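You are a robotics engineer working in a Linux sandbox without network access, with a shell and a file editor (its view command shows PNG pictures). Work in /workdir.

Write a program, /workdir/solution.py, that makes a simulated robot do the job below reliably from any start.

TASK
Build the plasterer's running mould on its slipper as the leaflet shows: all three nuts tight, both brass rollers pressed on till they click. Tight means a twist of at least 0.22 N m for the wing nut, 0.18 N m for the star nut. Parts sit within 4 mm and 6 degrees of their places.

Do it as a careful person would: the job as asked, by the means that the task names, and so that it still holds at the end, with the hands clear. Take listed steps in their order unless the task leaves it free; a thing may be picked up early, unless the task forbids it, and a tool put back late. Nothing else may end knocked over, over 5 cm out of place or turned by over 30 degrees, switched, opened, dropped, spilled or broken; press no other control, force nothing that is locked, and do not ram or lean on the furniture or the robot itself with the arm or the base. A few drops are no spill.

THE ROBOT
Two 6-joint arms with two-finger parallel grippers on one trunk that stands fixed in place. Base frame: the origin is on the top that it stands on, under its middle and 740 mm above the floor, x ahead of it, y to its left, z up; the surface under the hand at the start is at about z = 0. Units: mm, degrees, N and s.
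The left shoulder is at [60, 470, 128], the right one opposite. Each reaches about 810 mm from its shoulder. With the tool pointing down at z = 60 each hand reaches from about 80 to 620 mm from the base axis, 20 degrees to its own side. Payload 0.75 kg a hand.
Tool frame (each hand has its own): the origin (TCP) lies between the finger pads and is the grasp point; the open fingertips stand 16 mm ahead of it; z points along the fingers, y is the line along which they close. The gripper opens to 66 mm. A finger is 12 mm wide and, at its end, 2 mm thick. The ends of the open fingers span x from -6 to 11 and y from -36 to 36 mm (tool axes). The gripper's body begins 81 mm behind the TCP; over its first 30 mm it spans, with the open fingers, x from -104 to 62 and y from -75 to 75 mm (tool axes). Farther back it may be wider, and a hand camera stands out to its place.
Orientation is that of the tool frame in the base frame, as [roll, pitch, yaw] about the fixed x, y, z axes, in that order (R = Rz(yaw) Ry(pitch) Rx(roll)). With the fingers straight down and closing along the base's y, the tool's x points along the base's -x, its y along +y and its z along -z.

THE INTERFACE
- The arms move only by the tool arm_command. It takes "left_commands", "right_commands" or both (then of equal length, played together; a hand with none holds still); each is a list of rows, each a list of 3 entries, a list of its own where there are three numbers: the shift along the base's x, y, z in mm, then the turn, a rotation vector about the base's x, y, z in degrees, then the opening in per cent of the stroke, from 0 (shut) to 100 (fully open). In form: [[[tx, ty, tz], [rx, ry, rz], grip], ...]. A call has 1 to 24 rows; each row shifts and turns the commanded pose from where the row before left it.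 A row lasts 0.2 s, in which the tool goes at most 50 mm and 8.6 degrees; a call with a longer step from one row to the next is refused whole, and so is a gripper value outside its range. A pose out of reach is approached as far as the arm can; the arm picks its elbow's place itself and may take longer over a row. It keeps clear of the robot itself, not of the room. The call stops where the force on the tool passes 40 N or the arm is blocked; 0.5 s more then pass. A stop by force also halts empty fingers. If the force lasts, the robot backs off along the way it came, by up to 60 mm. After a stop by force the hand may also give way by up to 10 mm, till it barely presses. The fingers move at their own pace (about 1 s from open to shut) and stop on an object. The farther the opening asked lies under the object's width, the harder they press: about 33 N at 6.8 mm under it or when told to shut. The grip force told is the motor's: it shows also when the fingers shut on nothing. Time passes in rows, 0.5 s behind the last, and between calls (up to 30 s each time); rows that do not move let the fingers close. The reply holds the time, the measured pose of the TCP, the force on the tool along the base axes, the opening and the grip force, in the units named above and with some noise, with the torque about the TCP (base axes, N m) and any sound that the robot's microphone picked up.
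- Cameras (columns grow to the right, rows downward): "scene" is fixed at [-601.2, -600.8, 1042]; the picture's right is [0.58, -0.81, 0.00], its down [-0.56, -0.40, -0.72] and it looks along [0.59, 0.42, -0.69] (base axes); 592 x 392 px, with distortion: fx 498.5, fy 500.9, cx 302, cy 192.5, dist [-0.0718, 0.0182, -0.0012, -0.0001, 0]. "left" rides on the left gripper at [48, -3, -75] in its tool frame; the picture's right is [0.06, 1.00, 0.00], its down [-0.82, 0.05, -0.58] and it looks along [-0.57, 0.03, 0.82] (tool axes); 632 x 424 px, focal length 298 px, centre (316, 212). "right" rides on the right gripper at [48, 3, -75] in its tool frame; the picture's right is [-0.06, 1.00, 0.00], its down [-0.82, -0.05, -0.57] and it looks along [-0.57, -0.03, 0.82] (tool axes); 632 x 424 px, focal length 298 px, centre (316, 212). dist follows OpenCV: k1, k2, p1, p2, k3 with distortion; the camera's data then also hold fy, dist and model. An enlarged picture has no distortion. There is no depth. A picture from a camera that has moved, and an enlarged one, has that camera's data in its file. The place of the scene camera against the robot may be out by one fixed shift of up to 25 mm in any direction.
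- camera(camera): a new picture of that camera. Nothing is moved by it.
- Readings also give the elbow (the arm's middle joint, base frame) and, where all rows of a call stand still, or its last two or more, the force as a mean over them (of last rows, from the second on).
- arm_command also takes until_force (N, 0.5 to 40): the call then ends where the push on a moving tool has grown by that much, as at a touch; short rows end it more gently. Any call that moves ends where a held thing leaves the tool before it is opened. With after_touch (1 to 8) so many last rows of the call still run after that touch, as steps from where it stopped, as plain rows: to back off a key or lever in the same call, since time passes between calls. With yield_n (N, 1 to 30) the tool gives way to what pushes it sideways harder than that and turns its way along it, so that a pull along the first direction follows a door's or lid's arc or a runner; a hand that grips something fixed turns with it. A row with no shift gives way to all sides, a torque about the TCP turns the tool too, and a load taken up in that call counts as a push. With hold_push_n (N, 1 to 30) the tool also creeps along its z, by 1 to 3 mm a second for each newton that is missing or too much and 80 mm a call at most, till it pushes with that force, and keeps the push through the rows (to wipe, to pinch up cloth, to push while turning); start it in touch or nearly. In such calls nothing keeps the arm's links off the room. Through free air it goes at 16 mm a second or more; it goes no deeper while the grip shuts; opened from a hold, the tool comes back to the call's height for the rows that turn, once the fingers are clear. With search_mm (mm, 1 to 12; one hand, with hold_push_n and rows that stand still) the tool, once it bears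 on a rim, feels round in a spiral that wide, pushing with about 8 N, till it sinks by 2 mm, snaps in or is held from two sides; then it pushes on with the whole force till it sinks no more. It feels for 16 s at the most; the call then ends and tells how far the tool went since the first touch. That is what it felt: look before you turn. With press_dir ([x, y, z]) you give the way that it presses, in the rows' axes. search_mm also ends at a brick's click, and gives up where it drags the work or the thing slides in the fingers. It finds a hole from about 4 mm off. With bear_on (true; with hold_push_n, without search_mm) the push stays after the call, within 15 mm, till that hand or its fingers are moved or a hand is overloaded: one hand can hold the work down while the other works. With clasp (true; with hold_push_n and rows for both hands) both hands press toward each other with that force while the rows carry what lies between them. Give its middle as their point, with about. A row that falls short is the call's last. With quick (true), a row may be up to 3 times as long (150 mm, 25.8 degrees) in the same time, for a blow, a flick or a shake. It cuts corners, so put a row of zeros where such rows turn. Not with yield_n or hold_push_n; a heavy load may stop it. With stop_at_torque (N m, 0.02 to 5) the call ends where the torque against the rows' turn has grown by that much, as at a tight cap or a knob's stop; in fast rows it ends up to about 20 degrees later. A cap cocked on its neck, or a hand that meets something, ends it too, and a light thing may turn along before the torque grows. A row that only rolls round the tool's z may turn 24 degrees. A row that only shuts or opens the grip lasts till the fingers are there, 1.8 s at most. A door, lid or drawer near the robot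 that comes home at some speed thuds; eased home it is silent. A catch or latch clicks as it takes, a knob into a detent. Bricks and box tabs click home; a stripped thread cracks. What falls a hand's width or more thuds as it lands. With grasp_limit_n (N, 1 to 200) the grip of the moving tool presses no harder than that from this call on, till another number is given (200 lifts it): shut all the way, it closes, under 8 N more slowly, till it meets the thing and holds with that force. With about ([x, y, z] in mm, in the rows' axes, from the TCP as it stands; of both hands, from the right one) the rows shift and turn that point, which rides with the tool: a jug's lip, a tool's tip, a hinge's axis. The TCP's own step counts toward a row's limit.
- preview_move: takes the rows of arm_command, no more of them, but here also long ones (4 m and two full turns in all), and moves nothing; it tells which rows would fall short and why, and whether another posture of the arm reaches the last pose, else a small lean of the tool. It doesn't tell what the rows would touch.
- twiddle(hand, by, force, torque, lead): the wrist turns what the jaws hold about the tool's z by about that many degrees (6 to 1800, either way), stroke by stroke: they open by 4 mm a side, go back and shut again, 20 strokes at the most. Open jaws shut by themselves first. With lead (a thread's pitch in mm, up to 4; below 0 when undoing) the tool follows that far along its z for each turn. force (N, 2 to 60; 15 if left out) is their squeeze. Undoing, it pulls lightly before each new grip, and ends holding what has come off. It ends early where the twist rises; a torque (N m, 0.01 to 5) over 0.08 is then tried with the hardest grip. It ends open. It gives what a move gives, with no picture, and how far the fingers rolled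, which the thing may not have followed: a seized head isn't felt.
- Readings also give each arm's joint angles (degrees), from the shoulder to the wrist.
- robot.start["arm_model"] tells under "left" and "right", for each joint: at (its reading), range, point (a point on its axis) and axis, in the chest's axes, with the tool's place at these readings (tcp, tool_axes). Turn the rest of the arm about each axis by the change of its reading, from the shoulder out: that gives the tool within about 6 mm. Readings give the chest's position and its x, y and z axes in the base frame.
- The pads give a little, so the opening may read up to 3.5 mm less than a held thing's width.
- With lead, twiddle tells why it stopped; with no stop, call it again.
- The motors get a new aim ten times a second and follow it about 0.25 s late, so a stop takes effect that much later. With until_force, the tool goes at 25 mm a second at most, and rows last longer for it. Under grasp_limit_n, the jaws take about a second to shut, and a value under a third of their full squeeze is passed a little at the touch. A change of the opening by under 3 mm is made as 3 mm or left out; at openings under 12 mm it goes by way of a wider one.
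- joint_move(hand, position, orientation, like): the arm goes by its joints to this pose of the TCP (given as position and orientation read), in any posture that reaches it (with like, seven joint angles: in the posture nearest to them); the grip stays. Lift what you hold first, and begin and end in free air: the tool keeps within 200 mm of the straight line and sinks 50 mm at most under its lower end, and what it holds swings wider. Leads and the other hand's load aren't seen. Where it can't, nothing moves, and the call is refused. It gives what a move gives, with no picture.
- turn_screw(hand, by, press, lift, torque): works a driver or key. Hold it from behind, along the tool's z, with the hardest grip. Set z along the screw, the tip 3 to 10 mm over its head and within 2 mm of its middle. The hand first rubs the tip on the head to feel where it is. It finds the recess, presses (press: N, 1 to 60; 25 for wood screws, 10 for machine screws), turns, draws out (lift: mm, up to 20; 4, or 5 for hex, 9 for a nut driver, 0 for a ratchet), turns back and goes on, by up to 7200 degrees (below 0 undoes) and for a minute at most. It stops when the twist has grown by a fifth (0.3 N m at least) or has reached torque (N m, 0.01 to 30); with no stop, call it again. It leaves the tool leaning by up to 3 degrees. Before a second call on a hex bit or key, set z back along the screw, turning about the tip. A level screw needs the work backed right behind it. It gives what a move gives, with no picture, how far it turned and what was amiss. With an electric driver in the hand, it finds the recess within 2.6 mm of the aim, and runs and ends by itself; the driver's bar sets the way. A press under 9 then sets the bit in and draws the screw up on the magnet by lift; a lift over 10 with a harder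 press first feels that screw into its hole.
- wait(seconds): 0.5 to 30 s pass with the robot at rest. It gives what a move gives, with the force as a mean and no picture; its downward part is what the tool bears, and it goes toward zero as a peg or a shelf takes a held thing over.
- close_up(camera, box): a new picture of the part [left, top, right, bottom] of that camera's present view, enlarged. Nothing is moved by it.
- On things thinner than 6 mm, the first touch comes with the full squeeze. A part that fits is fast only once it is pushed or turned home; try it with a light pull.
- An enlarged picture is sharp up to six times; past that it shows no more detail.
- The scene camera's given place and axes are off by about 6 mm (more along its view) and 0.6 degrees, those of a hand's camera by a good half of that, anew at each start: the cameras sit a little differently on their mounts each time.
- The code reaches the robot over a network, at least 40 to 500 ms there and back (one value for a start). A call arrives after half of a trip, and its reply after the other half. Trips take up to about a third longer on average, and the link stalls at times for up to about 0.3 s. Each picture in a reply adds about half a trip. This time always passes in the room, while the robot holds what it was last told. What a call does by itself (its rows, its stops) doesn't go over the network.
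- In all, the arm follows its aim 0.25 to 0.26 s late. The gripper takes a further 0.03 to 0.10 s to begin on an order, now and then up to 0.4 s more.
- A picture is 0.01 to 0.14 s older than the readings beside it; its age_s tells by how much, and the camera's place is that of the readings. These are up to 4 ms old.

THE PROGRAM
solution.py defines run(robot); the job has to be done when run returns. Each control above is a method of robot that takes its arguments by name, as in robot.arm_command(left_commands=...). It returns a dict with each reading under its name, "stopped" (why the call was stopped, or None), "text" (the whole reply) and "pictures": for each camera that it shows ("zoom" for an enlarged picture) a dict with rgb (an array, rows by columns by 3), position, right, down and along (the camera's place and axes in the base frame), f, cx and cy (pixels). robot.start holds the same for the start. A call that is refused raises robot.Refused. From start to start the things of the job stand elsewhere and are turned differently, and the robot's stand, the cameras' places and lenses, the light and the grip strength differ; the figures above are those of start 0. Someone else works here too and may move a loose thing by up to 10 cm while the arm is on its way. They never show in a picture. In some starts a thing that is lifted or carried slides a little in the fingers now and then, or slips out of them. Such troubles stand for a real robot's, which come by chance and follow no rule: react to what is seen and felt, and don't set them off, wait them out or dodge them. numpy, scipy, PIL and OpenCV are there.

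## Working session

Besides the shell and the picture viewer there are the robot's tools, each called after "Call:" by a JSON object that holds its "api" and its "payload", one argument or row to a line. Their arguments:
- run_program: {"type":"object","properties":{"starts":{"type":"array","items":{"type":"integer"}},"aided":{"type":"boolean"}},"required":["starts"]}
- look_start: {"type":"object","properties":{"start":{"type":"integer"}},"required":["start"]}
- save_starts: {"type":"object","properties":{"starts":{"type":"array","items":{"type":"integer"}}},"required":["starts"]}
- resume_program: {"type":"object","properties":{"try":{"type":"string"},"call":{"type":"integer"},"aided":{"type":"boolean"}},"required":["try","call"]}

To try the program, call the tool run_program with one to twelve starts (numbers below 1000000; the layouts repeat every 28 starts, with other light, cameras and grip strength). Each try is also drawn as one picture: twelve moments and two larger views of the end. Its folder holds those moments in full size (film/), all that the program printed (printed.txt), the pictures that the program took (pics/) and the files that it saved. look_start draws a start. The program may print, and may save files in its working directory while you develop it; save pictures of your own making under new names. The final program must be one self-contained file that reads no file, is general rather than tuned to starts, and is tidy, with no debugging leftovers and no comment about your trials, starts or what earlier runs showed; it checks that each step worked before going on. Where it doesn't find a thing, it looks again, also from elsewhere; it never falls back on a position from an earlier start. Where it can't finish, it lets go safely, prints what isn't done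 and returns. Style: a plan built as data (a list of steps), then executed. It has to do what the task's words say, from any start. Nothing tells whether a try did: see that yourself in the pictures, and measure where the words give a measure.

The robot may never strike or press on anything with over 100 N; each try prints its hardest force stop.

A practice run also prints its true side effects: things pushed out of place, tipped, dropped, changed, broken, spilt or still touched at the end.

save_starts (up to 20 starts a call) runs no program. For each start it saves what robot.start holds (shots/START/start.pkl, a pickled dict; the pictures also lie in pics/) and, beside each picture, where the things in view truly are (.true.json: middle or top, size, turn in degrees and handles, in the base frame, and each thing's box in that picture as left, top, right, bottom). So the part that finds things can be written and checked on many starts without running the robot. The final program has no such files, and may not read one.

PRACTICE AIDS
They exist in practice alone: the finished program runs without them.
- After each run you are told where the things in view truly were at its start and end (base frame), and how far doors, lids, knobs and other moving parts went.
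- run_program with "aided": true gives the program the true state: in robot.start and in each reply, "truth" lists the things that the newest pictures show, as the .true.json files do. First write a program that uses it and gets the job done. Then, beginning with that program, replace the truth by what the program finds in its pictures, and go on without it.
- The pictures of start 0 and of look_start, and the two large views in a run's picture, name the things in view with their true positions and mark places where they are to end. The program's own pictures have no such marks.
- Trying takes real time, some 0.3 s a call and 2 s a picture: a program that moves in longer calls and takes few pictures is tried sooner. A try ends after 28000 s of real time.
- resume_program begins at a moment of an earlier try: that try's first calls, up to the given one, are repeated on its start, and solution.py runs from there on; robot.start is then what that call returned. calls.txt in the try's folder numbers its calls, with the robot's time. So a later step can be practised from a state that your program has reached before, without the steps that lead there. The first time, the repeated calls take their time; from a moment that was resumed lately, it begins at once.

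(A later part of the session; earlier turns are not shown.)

```bash
cd /workdir && cat src/g_hands.py
```

```text
# ---------------------------------------------------------------- grips

Grip = namedtuple("Grip", "cost pose held width")
Move = namedtuple("Move", "cost grip opening")
SLID, NUDGED = (2, 2, 2, 6, 6, 6), (3, 3, 0.3, 0.3, 0.3, 4)
FAIR = 10.0
PADS, FINGERTIPS = np.array([3.15, 0.0, 10.5]), np.array([3.15, 0.0, 15.5])


def pinch(point, heading, lean, roll=0.0):
    """The tool's pose with the ends of its pads on both sides of a point."""
    axes = downward(heading, lean) @ turn(X * roll)
    return pose(point - axes @ PADS, axes)


def cornered(height, lean):
    """Where the pads have to be for the lowest corner of the fingertips to be at this height."""
    return Z * (height + 5 * np.sqrt(2) * np.cos(np.radians(abs(lean) - 45)))


def grips(point, width, headings, leans, cost=0.0, skews=(0,), rolls=(0,)):
    """Grips at a point, or with the fingertips' corner at a height. Closing turns the thing by their skew and roll."""
    return [Grip(cost + (lean / 35) ** 2 + abs(skew) / 20 + abs(roll) / 8,
                 pinch(spot, heading + skew, lean, roll), pinch(spot, heading, lean), width)
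            for lean in leans for spot in [cornered(point, lean) if np.isscalar(point) else np.array(point, float)]
            for heading in headings for skew in skews for roll in rolls]


ALL_ROUND, LEANS, STEEP, TILTS = range(0, 360, 10), range(-56, 57, 4), range(-56, 57, 8), (-22, -11, 11, 22)
ACROSS = [90 + side + off for side in (0, 180) for off in range(-30, 31, 10)]
GRIPS = {kind: sorted(ways, key=first) for kind, ways in {
    "slipper": grips((41.7, 0, 17), 32.6, (90, 270), range(-12, 13, 6)),
    "stock": grips((14, 0, 106), 18, (0, 180), range(-28, 29, 7)),
    "template": grips((-42.5, -10.75, 137), 2.5, (0, 180), range(-28, 29, 7)),
    "brace": grips((0, 23, 54), 15.8, (90, 270), range(-42, 43, 7)),
    "washer": grips(0.4, 21.5, ALL_ROUND, LEANS) + grips((0, 0, 4.5), 21.5, ALL_ROUND, (-52, -46, -40, 40, 46, 52), 0, rolls=(-10, 10)),
    "wing nut": grips(2.0, 15, ACROSS, LEANS) + grips(3.0, 15, ACROSS, STEEP, rolls=TILTS) + grips((0, 0, 16), 41, (0, 180), LEANS, 0.5)
    + [grip for y in (-15.5, 15.5) for grip in grips((0, y, 17), 3.6, (90, 270), STEEP, 1.5, (-40, -20, 0, 20, 40), (-15, 0, 15))],
    "star nut": grips((0, 0, 22.5), 30, range(30, 360, 60), LEANS, 0, (-20, -10, 0, 10, 20))
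    + grips((0, 0, 22.5), 31, ALL_ROUND, STEEP, 1.0, rolls=(0,) + TILTS),
    "roller": grips(4.0, 24, ALL_ROUND, LEANS) + grips((0, 0, 12), 24, ALL_ROUND, STEEP, rolls=TILTS),
}.items()}
FINE_SKINS = {kind: skin(SHAPES[kind], 2.5) for kind in SYMMETRY}


def span(kind, grip):
    """The opening at which the fingers just clear a thing as they come down to a grip."""
    if kind not in FINE_SKINS:
        return grip.width + 1
    x, y, z = (at(inv(grip.pose), np.vstack([FINE_SKINS[kind] - Z * rise for rise in (0, 6, 12)])) - FINGERTIPS).T
    return 2 * (np.abs(y) + 0.1 * z)[(z < 1) & (np.abs(x) < 5.5 - 0.28 * z)].max(initial=grip.width / 2)


def overhang(T, opening, level):
    """How far a tool pose has to rise for the fingers to stay above a level."""
    return max(level + 0.3 - at(T, finger_skin(opening))[:, 2].min(), 0.0)


def remembered(method):
    """Has a method of an arm, a tool pose and further values keep its answers till the hands' memo is cleared."""
    def lookup(self, arm, T, *rest):
        key = (method, arm, np.round(T * 20).astype(int).tobytes(), rest)
        if key not in self.memo:
            self.memo[key] = method(self, arm, T, *rest)
        return self.memo[key]
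    return lookup


# ---------------------------------------------------------------- taking and putting

class Hands:
    """Taking things and putting them somewhere."""

    def __init__(self, cell):
        self.cell, self.failures, self.memo = cell, [], {}

    def footing(self, T):
        """The level that the fingers have to stay above for a thing in this pose."""
        tray = self.cell.one("tray")
        return tray.solids[0].high[2] if over(tray, T[:3, 3]) else round(T[2, 3], 1)

    def obstacles(self, thing, level):
        """All but a thing itself that stands higher than a level."""
        if (thing, level) not in self.memo:
            bodies = [body.shape for body in self.cell.things if body.known and body is not thing] + [TRUNK]
            kept = [([solid for solid in solids if at(T, solid.corners)[:, 2].max() > level + 2], T) for solids, T in bodies]
            self.memo[thing, level] = [body for body in kept if body[0]]
        return self.memo[thing, level]

    @remembered
    def strain(self, arm, T):
        """How ill a tool pose suits an arm; infinite where it is out of reach. Poses like those that failed count as ill."""
        q = arm.joints(T)
        if joint_room(q) < 1.0 or joint_room(arm.joints(moved(T, Z * 30))) < 0.3:
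            return np.inf
        failed = sum(3 * np.exp(-(norm(step_of(inv(F) @ T)) / 18) ** 2) for F in self.failures)
        return failed + 1.0 / joint_room(q) + 0.3 * (q[3] / 60) ** 2 + (max(50 - q[2], 0) / 30) ** 2 + 0.2 * (q[5] / 170) ** 2

    @remembered
    def crowding(self, arm, T, opening, thing, level):
        """How narrow it is for the hand to go straight down to a pose at a thing; infinite if it can't."""
        obstacles, spare = self.obstacles(thing, level), arm.spare(arm.joints(T), opening)
        if spare < -4 or overhang(T, opening, level) > 0.6 or at(T, HAND_SKIN)[:, 2].min() < level + 9:
            return np.inf
        if gaps(at(T, finger_skin(opening)), obstacles, 1).min() < 0.7:
            return np.inf
        path = [arm.joints(moved(T, Z * rise)) for rise in (0, 6, 15, 30)]
        fingers, rest = self.cell.room(arm, path, obstacles, opening, within=16, floor=-16)
        return 3 / fingers + 12 / rest + (max(14 - spare, 0) / 6) ** 2 if fingers > 0.7 and rest > 4 else np.inf

    def ending(self, arm, T, width, thing, level):
        """How ill it suits to let go of a thing at this tool pose, or as much higher as the fingers need."""
        cost = self.strain(arm, T)
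        rise = overhang(T, width + 8, level) if cost < np.inf else np.inf
        return np.inf if rise > 6 else cost + rise / 4 + self.crowding(arm, moved(T, Z * rise), width + 8, thing, level)

    def moves(self, arm, thing, start, goals, bound=np.inf):
        """The ways for an arm to take a thing from a pose to one of the goals at less than a cost, the best first."""
        here, there = self.footing(start), self.footing(goals[0])
        found = []
        for grip in GRIPS[thing.name]:
            if grip.cost + 2.2 >= bound:
                break
            T, best = start @ grip.pose, (np.inf, OPEN)
            cost = grip.cost + self.strain(arm, T)
            for slack in (4, 8, 13) if cost + 2.1 < bound else ():
                opening = min(span(thing.name, grip) + slack, OPEN)
                crowding = self.crowding(arm, T, opening, thing, here)
                if crowding == np.inf:
                    break
                best = min(best, (cost + 4 / slack + crowding, opening))
            if best[0] + 0.9 < bound:
                more, goal = min(((self.ending(arm, goal @ grip.held, grip.width, thing, there), goal) for goal in goals), key=first)
                if best[0] + more < bound:
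                    found.append(Move(best[0] + more, grip, best[1]))
                    tight = min(arm.spare(arm.joints(U), best[1]) for U in (T, goal @ grip.held)) < 14
                    bound = min(bound, found[-1].cost + 3 * tight)
        return sorted(found, key=first)

    def passes(self, arm, T, opening):
        """Whether the robot's own check lets the hand go to a pose with this opening."""
        if arm.spare(arm.joints(T), opening) > 18:
            return True
        if abs(arm.grip - opening) > 0.5:
            arm.set_grip(opening)
        return self.cell.reaches(arm, T)

    def choose(self, arm, things, goals, limit=np.inf):
        """The best way within a limit of cost to take one of the things to one of the goals: (thing, move) or None."""
        options = [(thing, move) for thing in things for move in self.moves(arm, thing, thing.pose, goals, limit)]
        for thing, move in sorted(options, key=lambda option: option[1].cost)[:14]:
            if self.passes(arm, thing.pose @ move.grip.pose, move.opening):
                return thing, move
        return None

    def watch(self, arm, thing, *others):
        """Look at a thing, first in the whole view with all round it and then enlarged."""
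        cell, self.memo = self.cell, {}
        slacks = {thing: SLID if thing.parent is arm else NUDGED}
        seen = cell.look(arm, [*others, thing], slacks=slacks)[thing]
        points = at(thing.pose, SKINS[thing.name])
        if cell.frame(arm, points) is not None:
            seen = cell.look(arm, [thing], points, slacks)[thing]
        return seen

    def confirm(self, arm, thing, *others):
        """Make sure that a thing is about where it should be, if need be from other sides."""
        for attempt in range(3):
            if self.watch(arm, thing, *others):
                return
            here = unit(thing.pose[:3, 3] - arm.camera.pose[:3, 3])
            if attempt == 2 or not self.cell.go_and_see(arm, at(thing.pose, SKINS[thing.name][::20]), 170, liking=lambda ray: -ray @ here):
                raise Trouble("the %s isn't where it should be" % thing.name, thing)

    def approach(self, arm, thing, local, opening):
        """Bring the hand to 2 mm above a tool pose in a thing's frame, looking at the thing on the way."""
        cell = self.cell
        hover = Z * max(at(thing.pose, SKINS[thing.name])[:, 2].max() + 14 - at(thing.pose @ local, PADS)[2], 25)
        arm.set_grip(opening)
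        cell.travel(arm, moved(thing.pose @ local, hover))
        arm.pause()
        if not self.watch(arm, thing, *cell.landmarks(thing)):
            self.failures.append(thing.pose @ local)
            raise Trouble("the %s isn't where it was" % thing.name, thing)
        if self.crowding(arm, thing.pose @ local, max(opening - 4, 0), thing, self.footing(thing.pose)) == np.inf:
            raise Trouble("there is too little room at the %s" % thing.name)
        arm.settle(moved(thing.pose @ local, hover - Z * 4), 1.5)
        arm.line(moved(thing.pose @ local, Z * 4))
        cell.look(arm, [thing], at(thing.pose, SKINS[thing.name]))
        arm.settle(moved(thing.pose @ local, Z * 2), 1.0, tries=3)

    def take(self, arm, thing, move):
        grip = move.grip
        self.cell.park(self.cell.other(arm))
        self.approach(arm, thing, grip.pose, move.opening)
        arm.line(thing.pose @ grip.pose, free=False)
        off = step_of(inv(arm.pose) @ thing.pose @ grip.pose)
        log('   off', off, arm.short)
        self.failures.append(arm.pose)
        if abs(off[1]) > (move.opening - span(thing.name, grip)) / 2 + 1 or norm(off[:3]) > (3.5 if thing.name == "washer" else 6):
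            raise Trouble("the fingers don't get round the %s" % thing.name)
        arm.set_grip(0)
        if not max(grip.width - 4.5, 0.3 * grip.width) < arm.opening < grip.width + 4.5:
            raise Trouble("the fingers missed the %s" % thing.name, thing)
        self.failures.pop()
        held = arm.pose @ nudge(off * (1, 0, 1, 0, 1, 0)) @ inv(grip.held)
        turned = np.abs(step_of(inv(grip.held) @ grip.pose)) * (0, 0, 0, 0.5, 0.5, 0.5)
        thing.put(arm, held, turned + (1.2, 0.6, 1.2, 1.5, 3, 2), arm.pose @ pose(PADS))
        arm.load, arm.clamp = thing, arm.opening

    @staticmethod
    def lift(arm, height):
        arm.line(moved(arm.pose, Z * height))

    def grab(self, arm, thing, move):
        """Take a thing, lift it clear, and see how it lies in the fingers."""
        self.take(arm, thing, move)
        self.lift(arm, {"stock": 40, "template": 25}.get(thing.name, 30))
        seen = self.watch(arm, thing)
        log('in hand', thing.name, seen, arm.opening, step_of(inv(move.grip.held) @ inv(thing.local)))

    @staticmethod
    def tool_for(arm, T):
        """The tool's pose that brings its load to this pose."""
        return T @ inv(arm.load.local)

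    def landing(self, arm, goals):
        """The goal that suits the load best as it lies in the hand."""
        level = self.footing(goals[0])
        return min(goals, key=lambda goal: min(self.ending(arm, self.tool_for(arm, goal), arm.clamp, arm.load, level), 50)
                   + self.strain(arm, self.tool_for(arm, goal)) / 100)

    def let_go(self, arm, parent, T, spreads):
        """Open the fingers, note the load as resting in that pose, and rise clear of it."""
        thing, arm.load = arm.load, None
        arm.set_grip(min(arm.opening + 9, OPEN))
        thing.put(parent, T, spreads)
        tips = at(arm.pose, finger_skin(arm.opening))[:, 2].min()
        self.lift(arm, max(at(T, SKINS[thing.name])[:, 2].max() + 16 - tips, 20))

    def lower(self, arm, goal, entry):
        """Let the load down in short, light steps; gives how far above the goal it stopped."""
        thing = arm.load
        for step in (4, 4, 6, 7, 7, 7, 7, 7):
            before = thing.pose[2, 3] - goal[2, 3]
            arm.line(self.tool_for(arm, moved(goal, Z * max(min(before, entry) - step, -1.5))), 6, free=False)
            height = thing.pose[2, 3] - goal[2, 3]
            log('   lower', step_of(inv(goal) @ thing.pose))
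            if height < 0.7 or before - height < 1.0:
                break
        return height

    def sighting(self, arm, T, target):
        """A tool pose near this one from which the hand's camera sees some points past its load."""
        cell, thing = self.cell, arm.load
        obstacles, load = cell.around(arm, thing), at(thing.local, SKINS[thing.name])
        rated = []
        for heading in range(0, 360, 30):
            for far in (0, 12, 24):
                near = moved(T, turn(Z * heading) @ X * far)
                eye, q = at(near, arm.camera.local[:3, 3]), arm.joints(near)
                depth = cast(obstacles + [(arm.fingers.solids, near), (thing.solids, near @ thing.local)], eye, unit(target - eye))[0]
                hidden = (depth < np.linalg.norm(target - eye, axis=1) - 6).mean()
                if joint_room(q) > 0.5:
                    rated.append((hidden + far / 100, len(rated), near, q))
        for _, _, near, q in sorted(rated):
            if cell.room(arm, [q], obstacles, load=load).min() > 7:
                return near
        return T

    def put(self, arm, parent, goals, entry=0.0, mouth=(0, 0, 0), near_enough=3.5):
        """Bring the load to one of the goals, on a thing or on the bench, and let go of it there; gives its pose on that.
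        It starts to go onto a pin or into a hole at the height of entry, with the point that is its mouth."""
        cell, thing = self.cell, arm.load
        local = self.landing(arm, goals) if parent is None else inv(parent.pose) @ self.landing(arm, goals)

        def goal(height=0.0):
            return moved(local if parent is None else parent.pose @ local, Z * height)

        def ring():
            return at(goal(entry), np.array(mouth) + [(x, y, 0) for x in (-7, 0, 7) for y in (-7, 0, 7)])

        def look(things, enlarged=True):
            points = np.vstack([at(thing.pose, SKINS[thing.name]), ring()]) if enlarged else None
            return cell.look(arm, things, points, {thing: SLID, parent: NUDGED})

        near = [body for body in cell.things if parent is not None and (
            body is parent or body.parent is parent and norm(body.pose[:3, 3] - goal()[:3, 3]) < 150)]
        rise = overhang(self.tool_for(arm, goal()), arm.clamp + 8, goal()[2, 3])
        entry = max(entry, rise)
        cell.travel(arm, self.sighting(arm, self.tool_for(arm, goal(entry + 15)), ring()))
        arm.pause()
        seen = [look(near + [thing], enlarged) for enlarged in (False, True)]
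        if near and not any(result[body] for result in seen for body in near):
            raise Trouble("the %s isn't where it was" % parent.name, parent)
        arm.line(self.tool_for(arm, goal(entry + 7)))
        for _ in range(3):
            look([thing] + near)
            arm.settle(self.tool_for(arm, goal(entry + 3)), 0.6 if entry > rise else 1.0, at(thing.local, mouth))
            log('   aligned', step_of(inv(goal()) @ thing.pose))
            if self.lower(arm, goal(rise), entry - rise) < near_enough:
                self.let_go(arm, parent, goal(), (0.4, 0.4, 1.5, 0.5, 0.5, 1.5) if entry > rise else (1, 1, 0.1, 0.1, 0.1, 2))
                return local
            arm.line(self.tool_for(arm, goal(entry + 5)))
            thing.loosen((0.5, 0.5, 0.5, 1, 1, 0.5))
        raise Trouble("the %s doesn't go on" % thing.name)

    def drag(self, arm, washer, goals):
        """Draw a washer that can't be pinched into the open, with a corner of the shut fingertips in its hole."""
        level, hole = self.footing(washer.pose), at(washer.pose, Z * 5)
        obstacles = self.obstacles(washer, level)
        start = np.r_[hole[:2], level + 2.5]
        if hole[2] > level + 13:
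            return False

        def gap(a, b):
            return gaps(np.linspace(a, b, 15), obstacles, 40).min()

        rays = [turn(Z * heading) @ X for heading in range(0, 360, 15)]
        turns = [start + ray * far for ray in rays for far in (7, 14, 24) if gap(start, start + ray * far) > min(gap(start, start), 11.5) - 0.3]
        ways = [(via, via + ray * far) for via in turns if gap(via, via) > 12 for ray in rays[::2] for far in (10, 25, 40)]
        ways = [(via, end) for via, end in ways if gap(via, end) > 12
                and all(self.footing(pose(end * (1, 1, 0) + 11 * ray)) == level for ray in rays[::6])]
        ways.sort(key=lambda way: (norm(way[0] - start) + norm(way[1] - way[0])) / 6 - min(gap(way[1], way[1]), 32) - way[1][0] / 8)
        tried = []
        for via, end in ways:
            if len(tried) < 8 and all(norm(end - other) > 10 for other in tried):
                tried.append(end)
                moves = self.moves(arm, washer, pose(end - Z * 2.5), goals, FAIR)
                points = [hole - Z * 3, start + unit(via - start) * 6 - Z * 0.5, via - Z * 0.5, end - Z * 0.5]
                rated = [(sum(self.strain(arm, T) + self.crowding(arm, T, 0, washer, level) for T in path) + 4 * grip.cost, k, path)
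                         for k, grip in enumerate(grips(0, 0, ALL_ROUND, (-52, -45, -38, 38, 45, 52)) * bool(moves))
                         for path in [[pose(point) @ grip.pose for point in points]]]
                for cost, _, path in sorted(rated)[:6]:
                    if cost < np.inf and all(self.passes(arm, T, 0) for T in path):
                        log('drag', start, via, end, cost, moves[0].cost)
                        self.cell.park(self.cell.other(arm))
                        self.approach(arm, washer, inv(washer.pose) @ moved(path[0], Z * 2), 0)
                        shift = at(washer.pose, Z * 5) - hole
                        for T in path:
                            arm.line(moved(T, shift * (1, 1, 0)), 5, free=False)
                        self.lift(arm, 30)
                        washer.put(None, pose(end - Z * 2.5 + shift * (1, 1, 0)), (2, 2, 0.1, 0.1, 0.1, 2))
                        self.confirm(arm, washer, *self.cell.landmarks(washer))
                        return True
        return False
```

```bash
cd /workdir && cat src/j_job.py; cat devhooks.py exp6.py
```

```text
# ---------------------------------------------------------------- the job

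Seat = namedtuple("Seat", "pose entry mouth near_enough turns")
Thread = namedtuple("Thread", "bottom pitch height ahead opening torque")
STOCK_TOP, ROLLER_HOME, HOLD = 146.5, 24.3, 12.0
THREADS = {"wing nut": Thread(bottom=39.0, pitch=1.25, height=20.5, ahead=66, opening=52, torque=0.5),
           "star nut": Thread(bottom=148.0, pitch=1.25, height=33.0, ahead=90, opening=46, torque=0.4)}


def seat_of(kind, sign):
    """Where a part goes on the slipper, on its left (+1) or right (-1); for a nut, where its thread takes."""
    return {"stock": Seat(flat(0, 0, 22), 18.0, (0, 0, -18), 4.0, [0]),
            "brace": Seat(flat(42, 65.8 * sign, 22, 90 + 90 * sign), 31.0, (0, -41, 0), 4.0, [0]),
            "washer": Seat(flat(42, 107 * sign, 34), 19.0, (0, 0, 0), 10.0, ALL_ROUND),
            "wing nut": Seat(flat(42, 107 * sign, 46.5), 6.5, (0, 0, 0), 3.5, ALL_ROUND),
            "template": Seat(flat(0, 0, 22), 16.5, (12, 0, 123.5), 5.0, [0]),
            "star nut": Seat(flat(12, 0, 155), 7.0, (0, 0, 0), 4.0, ALL_ROUND),
            "roller": Seat(flat(-50, 115 * sign, 26), 8.5, (0, 0, 0), 5.0, ALL_ROUND)}[kind]


class Job(Hands):
    """The steps that the plan is made of."""

    def __init__(self, cell):
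        super().__init__(cell)
        self.scout, self.slipper, self.fitted = Scout(cell), cell.one("slipper"), {}

    def loose(self, kind):
        """The parts of a kind that aren't fitted yet."""
        self.scout.find([kind])
        things = [thing for thing in self.cell.all(kind) if thing.known and thing not in self.fitted.values()]
        if not things:
            raise Trouble("the %s can't be found" % kind)
        return things

    def goals(self, kind, arm):
        seat = seat_of(kind, arm.sign)
        return [self.slipper.pose @ seat.pose @ flat(0, 0, 0, a) for a in seat.turns]

    def rests(self, thing, arm):
        """Free spots in this arm's reach to put a thing down at, the handiest first: (parent, pose)."""
        spots = [(self.slipper, self.slipper.pose @ flat(-10, 76 * arm.sign, 22))]
        if thing.name in SYMMETRY and ("stock", 1) in self.fitted:
            spots = [(self.slipper, self.slipper.pose @ flat(42, 0, STOCK_TOP))]
        spots = [spot for spot in spots if not any(norm((body.pose - spot[1])[:3, 3]) < 20 for body in self.cell.things)]
        others = [body.shape for body in self.cell.things if body.known and body is not thing]
        bench = np.array([(x, y * arm.sign, 0.0) for x in range(200, 381, 30) for y in range(200, 381, 30)])
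        bench = bench[gaps(bench, others, 100) > 40 + np.abs(SKINS[thing.name][:, :2]).max()]
        return spots + [(None, pose(spot)) for spot in sorted(bench, key=lambda spot: np.hypot(spot[0] - 280, abs(spot[1]) - 260))[:2]]

    def move_to(self, porters, things, parent, poses, limit):
        """Have one of some arms put one of the things down in one of the poses; gives that thing."""
        for porter in porters:
            chosen = self.choose(porter, things, poses, limit)
            if chosen:
                log('shift', porter.side, chosen[0].name, poses[0][:3, 3], 'cost', chosen[1].cost, step_of(chosen[1].grip.pose), chosen[1].opening)
                self.grab(porter, *chosen)
                self.put(porter, parent, poses)
                self.confirm(porter, chosen[0], *self.cell.landmarks(chosen[0]))
                return chosen[0]
        return None

    def pass_on(self, arm, things, goals, limit):
        """Have either arm put one of the things where this arm can bring it to one of the goals from."""
        period = SYMMETRY.get(things[0].name, 360)
        for parent, spot in self.rests(things[0], arm):
            rated = {heading: self.moves(arm, things[0], spot @ flat(0, 0, 0, heading), goals, FAIR)
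                     for heading in range(0, period, 180 if period == 360 else 30)}
            rated = {heading: moves[0].cost for heading, moves in rated.items() if moves}
            poses = [spot @ flat(0, 0, 0, a) for heading, cost in rated.items() if cost < min(rated.values()) + 0.6
                     for a in range(heading, 360, period)]
            if poses and self.move_to((arm, self.cell.other(arm)), things, parent, poses, limit):
                return True
        return False

    def open_up(self, things, limit):
        """Bring one of some things that are hard to get at into the open, with the arm on its side."""
        for thing in things:
            arm = self.cell.left if thing.pose[1, 3] > 0 else self.cell.right
            for parent, spot in self.rests(thing, arm)[-2:]:
                poses = [spot @ flat(0, 0, 0, a) for a in ALL_ROUND]
                if self.move_to([arm], [thing], parent, poses, limit) or thing.name == "washer" and self.drag(arm, thing, poses):
                    return True
        return False

    def within_reach(self, kind, arm):
        """Shift parts of a kind about till this arm can bring one to its place; gives it and the move."""
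        for _ in range(5):
            things, goals, self.memo = self.loose(kind), self.goals(kind, arm), {}
            for limit in (FAIR, np.inf):
                chosen = self.choose(arm, things, goals, limit)
                if chosen:
                    return chosen
                if kind not in HOLDERS and (self.pass_on(arm, things, goals, limit) or self.open_up(things, limit)):
                    break
            else:
                break
        raise Trouble("the %s hand can't get at the %s" % (arm.side, kind))

    def touch(self, arm, spot, force):
        """Bear down with the shut fingertips at a tool pose in the slipper's frame."""
        cell, slipper = self.cell, self.slipper
        arm.set_grip(0)
        cell.travel(arm, moved(slipper.pose @ spot, Z * 22))
        arm.pause()
        if self.watch(arm, slipper) is False:
            raise Trouble("the slipper isn't where it was", slipper)
        arm.settle(moved(slipper.pose @ spot, Z * 4), 1.0, FINGERTIPS)
        arm.line(moved(slipper.pose @ spot, -Z * 1.5), free=False)
        return arm.bear(-Z * force)

    def window(self, arm, nut, T, opening):
        """The longest run of readings through which the last joint turns the open hand clear of everything."""
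        q, obstacles = arm.joints(T), self.cell.around(arm, nut)
        rooms = {roll: self.cell.room(arm, [np.r_[q[:5], roll]], obstacles, opening, within=10) for roll in range(-168, 169, 3)}
        for margin in (6, 5, 4, 3):
            runs = groupby(rooms, key=lambda roll: (rooms[roll] > (1, margin)).all())
            run = max((list(rolls) for clear, rolls in runs if clear), key=len, default=[0])
            if run[-1] - run[0] > SYMMETRY[nut.name] + 4:
                return run[0], run[-1]
        raise Trouble("there is no room to turn the %s" % nut.name)

    # ---- the steps

    def survey(self, kind, arm):
        self.scout.survey()

    def centre(self, kind, arm):
        """Draw the slipper to where each arm reaches its own half and both reach the middle."""
        cell, slipper = self.cell, self.slipper
        others = [body.shape for body in cell.things if body.known and body is not slipper] + [TRUNK]
        rated = []
        for x in range(196, 217, 4):
            for y in range(-20, 17, 4):
                for heading in (-6, -3, 0, 3, 6):
                    goal = flat(x, y, 0, heading)
                    points = np.vstack([at(blend(slipper.pose, goal, share), SKINS[kind][::3]) for share in (0.5, 1)])
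                    cost = ((x - 208) / 8) ** 2 + ((y + 3) / 10) ** 2 + (heading / 4) ** 2
                    rated.append((cost + (16 - gaps(points, others, 16).min()) ** 2 / 12, len(rated), goal))
        goal = min(rated)[2]
        log('centre', step_of(goal), min(rated)[0])
        off = step_of(inv(goal) @ slipper.pose)
        if norm(off[:2]) < 6 and abs(off[5]) < 3:
            return
        for hand in (arm, cell.other(arm)):
            chosen = self.choose(hand, [slipper], [goal])
            if chosen:
                break
        else:
            raise Trouble("neither hand can get at the slipper")
        self.take(hand, *chosen)
        for _ in range(2):
            hand.line(self.tool_for(hand, goal), pace=8, free=False)
            hand.pause()
            slipper.loosen((1, 1, 0.3, 0.3, 0.3, 4))
            cell.look(hand, [slipper])
        self.let_go(hand, None, flat(*slipper.pose[:2, 3], 0, heading_of(slipper.pose)), (2, 2, 0.1, 0.05, 0.05, 2))
        self.lift(hand, 40)
        self.confirm(hand, slipper)
        log('slipper', step_of(slipper.pose))
        if norm(step_of(inv(goal) @ slipper.pose)[[0, 1, 5]] / (8, 10, 5)) > 1:
            raise Trouble("the slipper isn't in the middle")

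    def hand_over(self, kind, arm):
        """Put a part where this arm can take it, unless one is there already."""
        self.within_reach(kind, arm)

    def fit(self, kind, arm):
        """Put a part in its place on this arm's side."""
        slipper, seat = self.slipper, seat_of(kind, arm.sign)
        if arm.load is None:
            thing, move = self.within_reach(kind, arm)
            log('move', kind, 'cost', move.cost, step_of(move.grip.pose), move.opening)
            self.grab(arm, thing, move)
        thing = arm.load
        local = self.put(arm, slipper, self.goals(kind, arm), seat.entry, seat.mouth, seat.near_enough)
        slipper.loosen((0.5, 0.5, 0, 0, 0, 0.3))
        self.confirm(arm, thing, slipper)
        off = step_of(inv(local) @ thing.local)
        log('seated', kind, off)
        if norm(off[:2]) > 2.5 or abs(off[2]) > (4.5 if kind in SYMMETRY else 3) or norm(off[3:5]) > 5:
            raise Trouble("the %s doesn't sit right" % kind)
        thing.put(slipper, slipper.pose @ local @ flat(0, 0, 0, off[5] * (kind in THREADS)), (0.3, 0.3, 0.3, 0.2, 0.2, 0.5))
        self.fitted[kind, arm.sign] = thing

    def tighten(self, kind, arm):
        """Screw a nut down stroke by stroke and draw it tight, while the other hand holds the slipper."""
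        cell, slipper, helper = self.cell, self.slipper, self.cell.other(arm)
        nut, thread = self.fitted[kind, arm.sign], THREADS[kind]
        self.touch(helper, flat(-12, 105 * helper.sign, 22) @ pinch(cornered(0, 25), 90 * helper.sign, 25), HOLD)

        def grip(height):
            return slipper.pose @ pose(np.r_[nut.local[:2, 3], height + thread.height], downward(heading_of(nut.local) + thread.ahead))

        def start():
            T = grip(nut.local[2, 3])
            roll = arm.joints(T)[5]
            return T @ flat(0, 0, 0, least + (roll - least) % SYMMETRY[kind] - roll)

        least, most = self.window(arm, nut, grip(thread.bottom), thread.opening)
        log('window', least, most)
        arm.set_grip(thread.opening)
        cell.travel(arm, moved(start(), Z * 25))
        arm.pause()
        self.watch(arm, nut, slipper)
        arm.settle(moved(start(), Z * 15), 1.0)
        snug, twist = False, 0.0
        for stroke in range(30):
            arm.settle(start(), 1.2, tries=3)
            arm.bear(0 * Z)
            arm.set_grip(0)
            before = arm.q[5]
            log('stroke', stroke, 'grip', arm.opening, 'q6 %.0f' % before, 'nut', nut.local[:3, 3], 'S', step_of(slipper.pose)[[0, 1, 5]])
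            if not snug and arm.roll(most - arm.q[5], 12, stop_at_torque=0.12)["stopped"]:
                snug = True
                helper.bear(-Z * HOLD)
            if snug:
                arm.bear(-4 * Z)
            while snug and twist < thread.torque and arm.q[5] < most:
                arm.roll(4)
                twist = arm.pause(2)[arm.side + "_torque"][2]
                log('   q6 %.0f twist %.2f' % (arm.q[5], twist), arm.opening)
            turned = arm.q[5] - before
            nut.local = moved(nut.local @ flat(0, 0, 0, -turned), -Z * thread.pitch * turned / 360)
            nut.loosen((0, 0, 0.2, 0, 0, 5 + 10 * snug))
            slipper.loosen((0.7, 0.7, 0, 0, 0, 0.3))
            arm.bear(0 * Z)
            arm.set_grip(thread.opening)
            if twist >= thread.torque:
                break
            arm.roll(arm.joints(start())[5] - arm.q[5])
            cell.look(arm, [slipper, nut], at(nut.pose, SKINS[kind]), {slipper: NUDGED, nut: (0, 0, 1, 0, 0, 25)})
            snug = snug and twist > 0.1
            if abs(arm.joints(start())[5] - arm.q[5]) > 20:
                arm.roll(arm.joints(start())[5] - arm.q[5])
        self.lift(arm, 35)
        self.lift(helper, 35)
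        nut.loosen((0, 0, 1, 0, 0, 0))
        self.watch(arm, nut, slipper)
        log('tight', kind, twist, nut.local[:3, 3])
        if twist < thread.torque or nut.local[2, 3] > thread.bottom + 2.5:
            raise Trouble("the %s isn't tight" % kind)

    def press(self, kind, arm):
        """Press a roller home on its pin with the fingertips."""
        roller, slipper = self.fitted[kind, arm.sign], self.slipper
        top = flat(*roller.local[:2, 3], roller.local[2, 3] + 18)
        rated = [(grip.cost + self.strain(arm, T) + self.crowding(arm, T, 0, roller, 22), k, top @ grip.pose)
                 for k, grip in enumerate(grips(0, 0, range(0, 360, 30), (-10, -5, 0, 5, 10)))
                 for T in [slipper.pose @ top @ grip.pose]]
        log('press', min(rated)[:2])
        heard = self.touch(arm, min(rated)[2], 4)["text"]
        for force in (8, 12, 16, 20, 25, 30):
            if "snap" not in heard and "click" not in heard:
                heard = arm.bear(-Z * force)["text"] + arm.pause(2)["text"]
                log('  force', force, at(inv(slipper.pose) @ arm.pose, FINGERTIPS), "snap" in heard)
        self.lift(arm, 30)
        roller.loosen((0, 0, 3, 0, 0, 0))
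        self.confirm(arm, roller, slipper)
        log('pressed', step_of(roller.local))
        if "snap" not in heard and "click" not in heard and roller.local[2, 3] > ROLLER_HOME:
            raise Trouble("the roller doesn't click home")

    def clear(self, kind, arm):
        """Take both hands away from the work."""
        for hand in (arm, self.cell.other(arm)):
            self.cell.park(hand)

    # ---- when a step fails

    def recover(self, lost, keep):
        """Ease off, rise clear and look for what was lost. A load is put down unless it is to be kept."""
        for thing in lost:
            self.scout.lose(thing)
        for arm in self.cell.arms:
            if arm.pose[2, 3] < 230:
                arm.bear(0 * Z)
                if arm.load is self.slipper:
                    self.let_go(arm, None, self.slipper.pose, NUDGED)
                if arm.load is None and arm.grip == 0 and arm.opening > 1:
                    arm.set_grip(min(arm.opening + 9, OPEN))
                self.lift(arm, max(110 - arm.pose[2, 3], 35))
        self.scout.find({thing.name for thing in lost})
        for arm in self.cell.arms:
            thing = arm.load
            if thing is not None and not keep(arm):
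                if thing.name in HOLDERS:
                    holder, seat = self.cell.one(HOLDERS[thing.name][0]), seat_of(thing.name, 1)
                    self.put(arm, holder, [holder.pose], seat.entry, seat.mouth, seat.near_enough)
                else:
                    parent, spot = self.rests(thing, arm)[-1]
                    self.put(arm, parent, [spot @ flat(0, 0, 0, a) for a in ALL_ROUND])

    def attempt(self, action, kind, side):
        """Do a step of the plan, trying again after a trouble; tells whether it got done."""
        arm, lost = getattr(self.cell, side), None
        for tries in range(6):
            self.memo = {}
            try:
                if lost is not None:
                    self.recover(lost, lambda hand: action == "fit" and hand is arm and tries % 2)
                if action != "survey":
                    self.loose("slipper")
                getattr(self, action)(kind, arm)
                return True
            except (Trouble, self.cell.robot.Refused) as trouble:
                print("%s %s (%s): %s" % (action, kind, side, trouble))
                log('TROUBLE', trouble)
                lost = getattr(trouble, "lost", ())
        for last in (lambda: self.recover(lost, lambda hand: False), lambda: self.clear(kind, arm)):
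            try:
                last()
            except (Trouble, self.cell.robot.Refused) as trouble:
                print("while stopping:", trouble)
        return False


PLAN = [
    ("survey", "things", "left"),
    ("centre", "slipper", "left"),
    ("hand_over", "brace", "left"),
    ("fit", "stock", "left"),
    ("fit", "brace", "right"),
    ("fit", "brace", "left"),
    ("fit", "washer", "right"),
    ("fit", "washer", "left"),
    ("fit", "wing nut", "right"),
    ("tighten", "wing nut", "right"),
    ("fit", "wing nut", "left"),
    ("tighten", "wing nut", "left"),
    ("fit", "template", "left"),
    ("fit", "star nut", "left"),
    ("tighten", "star nut", "left"),
    ("fit", "roller", "left"),
    ("press", "roller", "left"),
    ("fit", "roller", "right"),
    ("press", "roller", "right"),
    ("clear", "hands", "right"),
]


def run(robot):
    job = Job(Cell(robot))
    for done, step in enumerate(PLAN):
        if not job.attempt(*step):
            print("Not done:", "; ".join("%s %s (%s)" % left for left in PLAN[done:]))
            return
    print("The running mould is built.")


# ================================================================ development only
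import pickle, time, sys, os, traceback
from PIL import Image
np.set_printoptions(precision=2, suppress=True, linewidth=200)
LOGF = open('log.txt', 'w')
STATE = dict(calls=0, pic=0, time=0.0, truth=None, fits=[])
def log(*a):
    print('[%d %.0fs]' % (STATE['calls'], STATE['time']), *a, file=LOGF, flush=True)
class Counted:
    def __init__(s, r): s.r = r; s.start = r.start; s.Refused = r.Refused
    def __getattr__(s, n):
        f = getattr(s.r, n)
        def g(**k):
            STATE['calls'] += 1
            t0 = time.time(); r = f(**k); STATE['in_' + n] = STATE.get('in_' + n, 0) + time.time() - t0; STATE['time'] = r.get('time', STATE['time'])
            if r.get('truth'): STATE['truth'] = r['truth']
            if r.get('pictures'): STATE['pic'] = STATE['calls']; STATE['raw'] = list(r['pictures'].values())[0]
            extra = {a: b for a, b in k.items() if 'commands' not in a}
            if n not in ('camera', 'close_up', 'preview_move'):
                lines = [l for l in r['text'].split('\n') if l and not l.startswith(('left_', 'right_', 'left joints', 'right joints', 'time', 'chest', 'truth', 'stops so far', 'stopped in'))]
                if r['stopped'] or lines or (extra and n != 'wait'): log(n, extra, 'stopped:', r['stopped'], ' | '.join(lines)[:400])
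            if n == 'preview_move' and 'short' in r['text']: log('preview', r['text'][:60])
            return r
        return g
_measure = Cell.measure
def measure(self, picture, arm, thing, *a, **k):
    found, spread = _measure(self, picture, arm, thing, *a, **k)
    if found is not None and not k:
        log('  fit', STATE['pic'], arm.side, thing.name, 'q %.2f n %d' % (found.quality, found.count), 'step', found.step, 'sd', np.sqrt(np.diag(spread)))
        others = self.around(arm, thing) + ([] if thing is arm.fingers else [arm.fingers.shape])
        T = thing.pose @ nudge(found.step)
        o = Outline(picture, arm.camera.pose, (thing.solids, T), others, 5)
        os.makedirs('ov', exist_ok=True)
        if not hasattr(picture, 'ov'): picture.ov = picture.rgb.copy()
        if len(o.points):
            off, w = find_edges(picture, o, 3)
            for p, a, b in zip(o.pixels, off, w):
                cv2.circle(picture.ov, tuple(int(v) for v in np.round(p * 8)), 7, (0, 255, 255) if b > .25 and abs(a) < 1.2 else (255, 0, 255), -1, cv2.LINE_AA, 3)
        Image.fromarray(picture.ov).save('ov/%04d_%s.jpg' % (STATE['pic'], arm.side), quality=88)
        STATE['fits'].append(dict(pic=STATE['pic'], side=arm.side, kind=thing.name, T=T, cam=arm.camera.pose, q=found.quality, opening=arm.opening, tool=arm.pose,
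                                  others=[(t.name, t.pose) for t in self.things if t.known and t is not thing], arm2=(self.other(arm).opening, self.other(arm).links(self.other(arm).q))))
    return found, spread
Cell.measure = measure
_follow = Arm.follow
def follow(self, path, pace=30.0, free=True, **o):
    q0, a0, sag = self.q.copy(), self.aim.copy(), self.doubt.copy()
    r = _follow(self, path, pace, free, **o)
    STATE.setdefault('moves', []).append(dict(call=STATE['calls'], side=self.side, q0=q0, a0=a0, sag=sag, path=np.array(path), aim=self.aim.copy(), q=self.q.copy(), free=free, load=self.load and self.load.name, stopped=r['stopped'], force=r[self.side + '_force']))
    return r
Arm.follow = follow
def from_truth(cell, truth):
    used = []
    def place(kind, T, sd=(3, 3, .1, .05, .05, 1.5)):
        t = [t for t in cell.all(kind) if t not in used][0]; used.append(t); t.put(None, T, sd)
    place('tray', flat(40, -300), (1, 1, .1, .05, .05, .3)); place('socket', flat(215, 195, 22), (1, 1, .1, .05, .05, .3)); place('hanger', flat(175, 315, 14), (1, 1, .1, .05, .05, .3))
    place('stock', flat(215, 195, 22), (1, 1, .5, .5, .3, .5)); place('template', flat(175, 315, 14), (1, 1, .5, .5, .5, 1))
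    for t in truth:
        n = t['name']; x, y, z = t['centre']; h = t['yaw'] + 90
        for kind in ('slipper', 'brace', 'roller', 'leaflet'):
            if kind in n: place(kind, flat(x, y, 0, h), (1, 1, .1, .05, .05, .7))
        if 'star' in n: place('star nut', flat(x, y, 0, h), (1, 1, .1, .05, .05, 3))
        if 'wing' in n: place('wing nut', flat(x, y, 8, h), (1, 1, .1, .05, .05, 2))
        if 'washer' in n:
            peg = np.array([12, -260 if y > -300 else -340]); d = unit(np.r_[peg - (x, y), 0.])
            place('washer', pose((x, y, z - .5), turn(np.cross(d, Z) * t['tilt'])) @ pose((0, 0, -2.5)), (1, 1, .5, .05 + t['tilt'] / 8, .05 + t['tilt'] / 8, .1))
def checkpoint(obj, name):
    cell = obj if isinstance(obj, Cell) else obj.cell
    r = cell.robot; cell.robot = None
    pickle.dump((obj, STATE['calls']), open('ck_%04d.pkl' % STATE['calls'], 'wb')); cell.robot = r
    log('CHECKPOINT', name)
def restore(robot, path):
    obj, STATE['calls'] = pickle.load(open(path, 'rb'))
    cell = obj if isinstance(obj, Cell) else obj.cell
    cell.robot = robot
    for t in cell.things: t.solids = SHAPES[t.name]
    for t in cell.belief.members:
        if 'known' in t.__dict__: t.placed = t.__dict__.pop('known')
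    for a in cell.arms: a.fingers.solids = finger_shape(a.opening)
    return obj
def finish():
    log({k: round(v) for k, v in STATE.items() if k.startswith('in_')}, 'cpu', round(time.process_time()))
    pickle.dump(STATE['fits'], open('fits.pkl', 'wb')); pickle.dump(STATE.get('moves'), open('moves.pkl', 'wb'))
_m = sys.modules['devmod'] = type(sys)('devmod')
for _k, _v in list(globals().items()):
    if isinstance(_v, type) and _v.__module__ == __name__: _v.__module__ = 'devmod'; setattr(_m, _k, _v)
def run(robot):
    robot=Counted(robot);t0=time.time()
    if robot.start['time']>0:
        J=restore(robot,open('/workdir/resume.txt').read().strip())
    else:
        J=Job(Cell(robot));J.n=0
    try:
        while J.n<len(PLAN):
            log('STEP',J.n,*PLAN[J.n],'real %.0f'%(time.time()-t0))
            if not J.attempt(*PLAN[J.n]): print('FAILED',PLAN[J.n]);break
            J.n+=1;J.memo={};checkpoint(J,J.n)
    except Exception: log(traceback.format_exc());print(traceback.format_exc()[-400:])
    finish();print('step',J.n,'real %.0f'%(time.time()-t0),'sim %.0f'%STATE['time'])
```

```bash
cd /workdir && cat dry.py off.py lg.sh ev.sh
```

```text
# dry run of the plan with an ideal robot and no pictures: dry.py layout... (>=100: random layouts)
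exec(open('off.py').read())
import time,traceback,copy
src=open('/workdir/devhooks.py').read();exec(src[src.index('def from_truth'):src.index('def checkpoint')],globals())
V=os.environ.get('V')
def log(*a):
    if V or a[0] in('move','shift','drag','TROUBLE','press','window'):
        if a[0]=='move': OUT.append('%s %.1f'%(a[1][:4],a[3]))
        elif a[0]=='shift': OUT.append('[%s %s>%d,%d,%d %.1f]'%(a[1][0],a[2][:4],*a[3],a[5]))
        elif a[0]=='drag': OUT.append('[DRAG %d,%d>%d,%d>%d,%d %.0f %.1f]'%(*a[1][:2],*a[2][:2],*a[3][:2],a[4],a[5]))
        elif a[0]=='TROUBLE': OUT.append('!!%s'%a[1])
        elif a[0]=='press': OUT.append('press %.1f'%a[1][0])
        elif a[0]=='window': OUT.append('w%d'%(a[2]-a[1]))
        if V: print(*a)
class Refused(Exception): pass
LIM=float(os.environ.get('LIM',5.5))
Cell.reaches=lambda s,a,T: a.spare(a.joints(T),a.opening)>LIM
Cell.look=lambda s,arm,things,points=None,slacks={}: {t:True for t in things if t.known}
Cell.fit=lambda *a,**k: True
Scout.find=lambda *a,**k: None
Scout.survey=lambda s: [s.cell.park(a) for a in s.cell.arms]
def follow(s,path,pace=30,free=True,**o):
    s.q=np.array(path[-1]);s.aim=s.q.copy();s.read=forward(s.shoulder,s.q)[0];return dict(stopped=None,text='snap')
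Arm.follow=follow
Arm.pause=lambda s,*a,**k: {'stopped':None,'text':'',s.side+'_torque':[0,0,.6]}
def set_grip(s,w,**k):
    s.grip=w;s.opening=w or getattr(s,'expect',0);s.expect=0;s.fingers.solids=finger_shape(s.opening)
Arm.set_grip=set_grip
def roll(s,by,rate=0,**k):
    s.follow([s.q+np.eye(6)[5]*(2 if k else by)]);return dict(stopped=True)
Arm.roll=roll
_ap=Hands.approach
def ap(s,arm,thing,local,opening):
    _ap(s,arm,thing,local,opening);arm.expect=[g.width for g in GRIPS[thing.name] if g.pose is local][0] if opening else 0
Hands.approach=ap
_t=Job.tighten
def tighten(s,kind,arm):
    n=s.fitted[kind,arm.sign];n.local[2,3]=THREADS[kind].bottom;_t(s,kind,arm)
Job.tighten=tighten
TR=[json.load(open(f'/workdir/shots/{s}/pics/000_scene.true.json'))['things'] for s in range(14)]
for s in range(14):
    for k in ('left','right'):
        for t in json.load(open(f'/workdir/shots/{s}/pics/000_{k}.true.json'))['things']:
            if not any(u['name']==t['name'] and u['centre']==t['centre'] for u in TR[s]): TR[s].append(t)
    if sum('washer' in t['name'] for t in TR[s])<2: TR[s].append(dict(name='washer',centre=[12,-340,21],yaw=0,tilt=0))
print=lambda *a,_p=print,**k: None if len(a)==1 and not V else _p(*a,**k)
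def layout(s):
    class Rb: start=pickle.load(open(f'/workdir/shots/0/start.pkl','rb'))
    Rb.Refused=Refused
    r=np.random.default_rng(s)
    while True:
        c=Cell(Rb)
        if s<100: from_truth(c,TR[s]);return c
        d=[]
        for names in (('slipper',),('leaflet',),('brace',),('washer',),('wing',),('roller',),('star',)):
            d+=[copy.deepcopy(t) for t in TR[r.integers(14)] if any(n in t['name'] for n in names)]
        for t in d:
            if 'washer' in t['name']:
                if t['centre'][2]<20:
                    peg=np.array([12,-260 if t['centre'][1]>-300 else -340]);v=np.array(t['centre'][:2])-peg;a=r.uniform(0,6.28)
                    if norm(v)<24: t['centre'][:2]=list(peg+norm(v)*np.array([np.cos(a),np.sin(a)]))
            elif 'leaflet' not in t['name'] and 'slipper' not in t['name']:
                t['centre'][:2]=list(np.array(t['centre'][:2])+r.normal(size=2)*(4 if 'wing' in t['name'] else 12));t['yaw']+=r.normal()*8
        from_truth(c,d)
        ok=all(gaps(at(t.pose,SKINS[t.name])+Z*.5*0,[u.shape for u in c.things if u.known and u is not t and (u.name!='tray' or t.name not in MIRRORING)]+[TRUNK],10).min()>(1 if t.name in MIRRORING else 8)
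               for t in c.things if t.known and t.name in PAIRED+('star nut','slipper'))
        if ok: return c
if __name__=='__main__':
  for s in map(int,sys.argv[1:]):
    OUT=[];t0=time.time();c=layout(s);J=Job(c)
    for t in c.things:
        if not t.known: OUT.append('nt:'+t.name)
    try:
        for n,step in enumerate(PLAN):
            if V: print('STEP',step)
            if not J.attempt(*step): OUT.append('FAILED %s'%(step,));break
    except Exception: OUT.append(traceback.format_exc())
    print(s,'%.0fs'%(time.time()-t0),' '.join(OUT),flush=True)
# offline helpers: exec(open('off.py').read())
import os,glob,json,pickle,sys
os.environ['OMP_NUM_THREADS']='1'
exec(''.join(open(f).read() for f in sorted(glob.glob('/workdir/src/*.py'))))
from PIL import Image
np.set_printoptions(precision=2, suppress=True, linewidth=200)
rng=np.random.default_rng(0)
def load_pic(path):
    d=json.load(open(path[:-4]+'.json'));d['rgb']=np.array(Image.open(path).convert('RGB'));return Picture(d)
def run_pics(run):
    calls=[int(l.split()[0]) for l in open(run+'/calls.txt') if l.split()[-1] in('camera','close_up')]
    files=[f for f in sorted(glob.glob(run+'/pics/*.png'),key=lambda f:int(os.path.basename(f).split('_')[0])) if not os.path.basename(f).startswith('000')]
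    return dict(zip(calls[-len(files):],files))
def others_of(f):
    op,links=f['arm2']
    return [(SHAPES[n],T) for n,T in f['others']]+[(finger_shape(op),links[0]),(HAND,links[0]),(LINK,links[1]),(LINK,links[2]),TRUNK,(finger_shape(f['opening']),f['tool'])]
def overlay(pic,cam,body,others,im=None):
    im=pic.rgb.copy() if im is None else im
    o=Outline(pic,cam,body,others,5)
    if len(o.points):
        off,w=find_edges(pic,o,3)
        for p,a,b in zip(o.pixels,off,w): cv2.circle(im,tuple(int(v) for v in np.round(p*8)),7,(0,255,255) if b>.25 and abs(a)<1.2 else (255,0,255),-1,cv2.LINE_AA,3)
    return im
_m = sys.modules['devmod'] = type(sys)('devmod')
for _k, _v in list(globals().items()):
    if isinstance(_v, type) and _v.__module__ == __name__: setattr(_m, _k, _v)
def log(*a): print(*a)
def load_ck(path):
    obj,n=pickle.load(open(path,'rb'));cell=obj if isinstance(obj,Cell) else obj.cell
    for t in cell.things: t.solids=SHAPES[t.name]
    for a in cell.arms: a.fingers.solids = finger_shape(a.opening)
    return obj
Cell.reaches=lambda s,a,T: True
def truth_cell(s):
    class Rb: start=pickle.load(open(f'/workdir/shots/{s}/start.pkl','rb'))
    c=Cell(Rb);d=json.load(open(f'/workdir/shots/{s}/pics/000_scene.true.json'))['things']
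    src=open('/workdir/devhooks.py').read();exec(src[src.index('def from_truth'):src.index('def checkpoint')],globals());from_truth(c,d);return c
#!/bin/bash
# lg.sh run [all]: the log without the good fits
python3 - "$@" <<'P'
import sys,re
import numpy as np
for l in open('/workdir/runs/%s/log.txt'%sys.argv[1]):
    m=re.match(r'\[(\d+).*fit \d+ (\w+) (.*) q ([\d.]+) n (\d+) step \[(.*?)\] sd \[(.*?)\]',l)
    if m and len(sys.argv)<3:
        st=np.array(m[6].split(),float);sd=np.array(m[7].split(),float)
        if float(m[4])>=.7 and (np.abs(st)<2.5*sd+.15).all(): continue
    print(re.sub(r' +',' ',l.rstrip())[:200])
P
#!/bin/bash
# ev.sh run from to: compact log between call numbers
python3 - "$@" <<'P'
import sys,re
a,b=int(sys.argv[2]),int(sys.argv[3])
for l in open('/workdir/runs/%s/log.txt'%sys.argv[1]):
    m=re.match(r'\[(\d+)',l)
    if m and a<=int(m[1])<=b and 'CHECKP' not in l and 'stopped: None' not in l:
        l=re.sub(r' +',' ',l.rstrip()).replace('[ ','[').replace(' ]',']')
        l=re.sub(r'-?\d+\.\d+',lambda m:m[0] if l[max(m.start()-2,0):m.start()]=='q ' else ('%.1f'%float(m[0])).replace('-0.0','0').replace('.0',''),l)
        l=re.sub(r' fit \d+','',l);l=re.sub(r'^\[(\d+) \d+s\]',r'\1',l)
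        print(l[:170])
P
```

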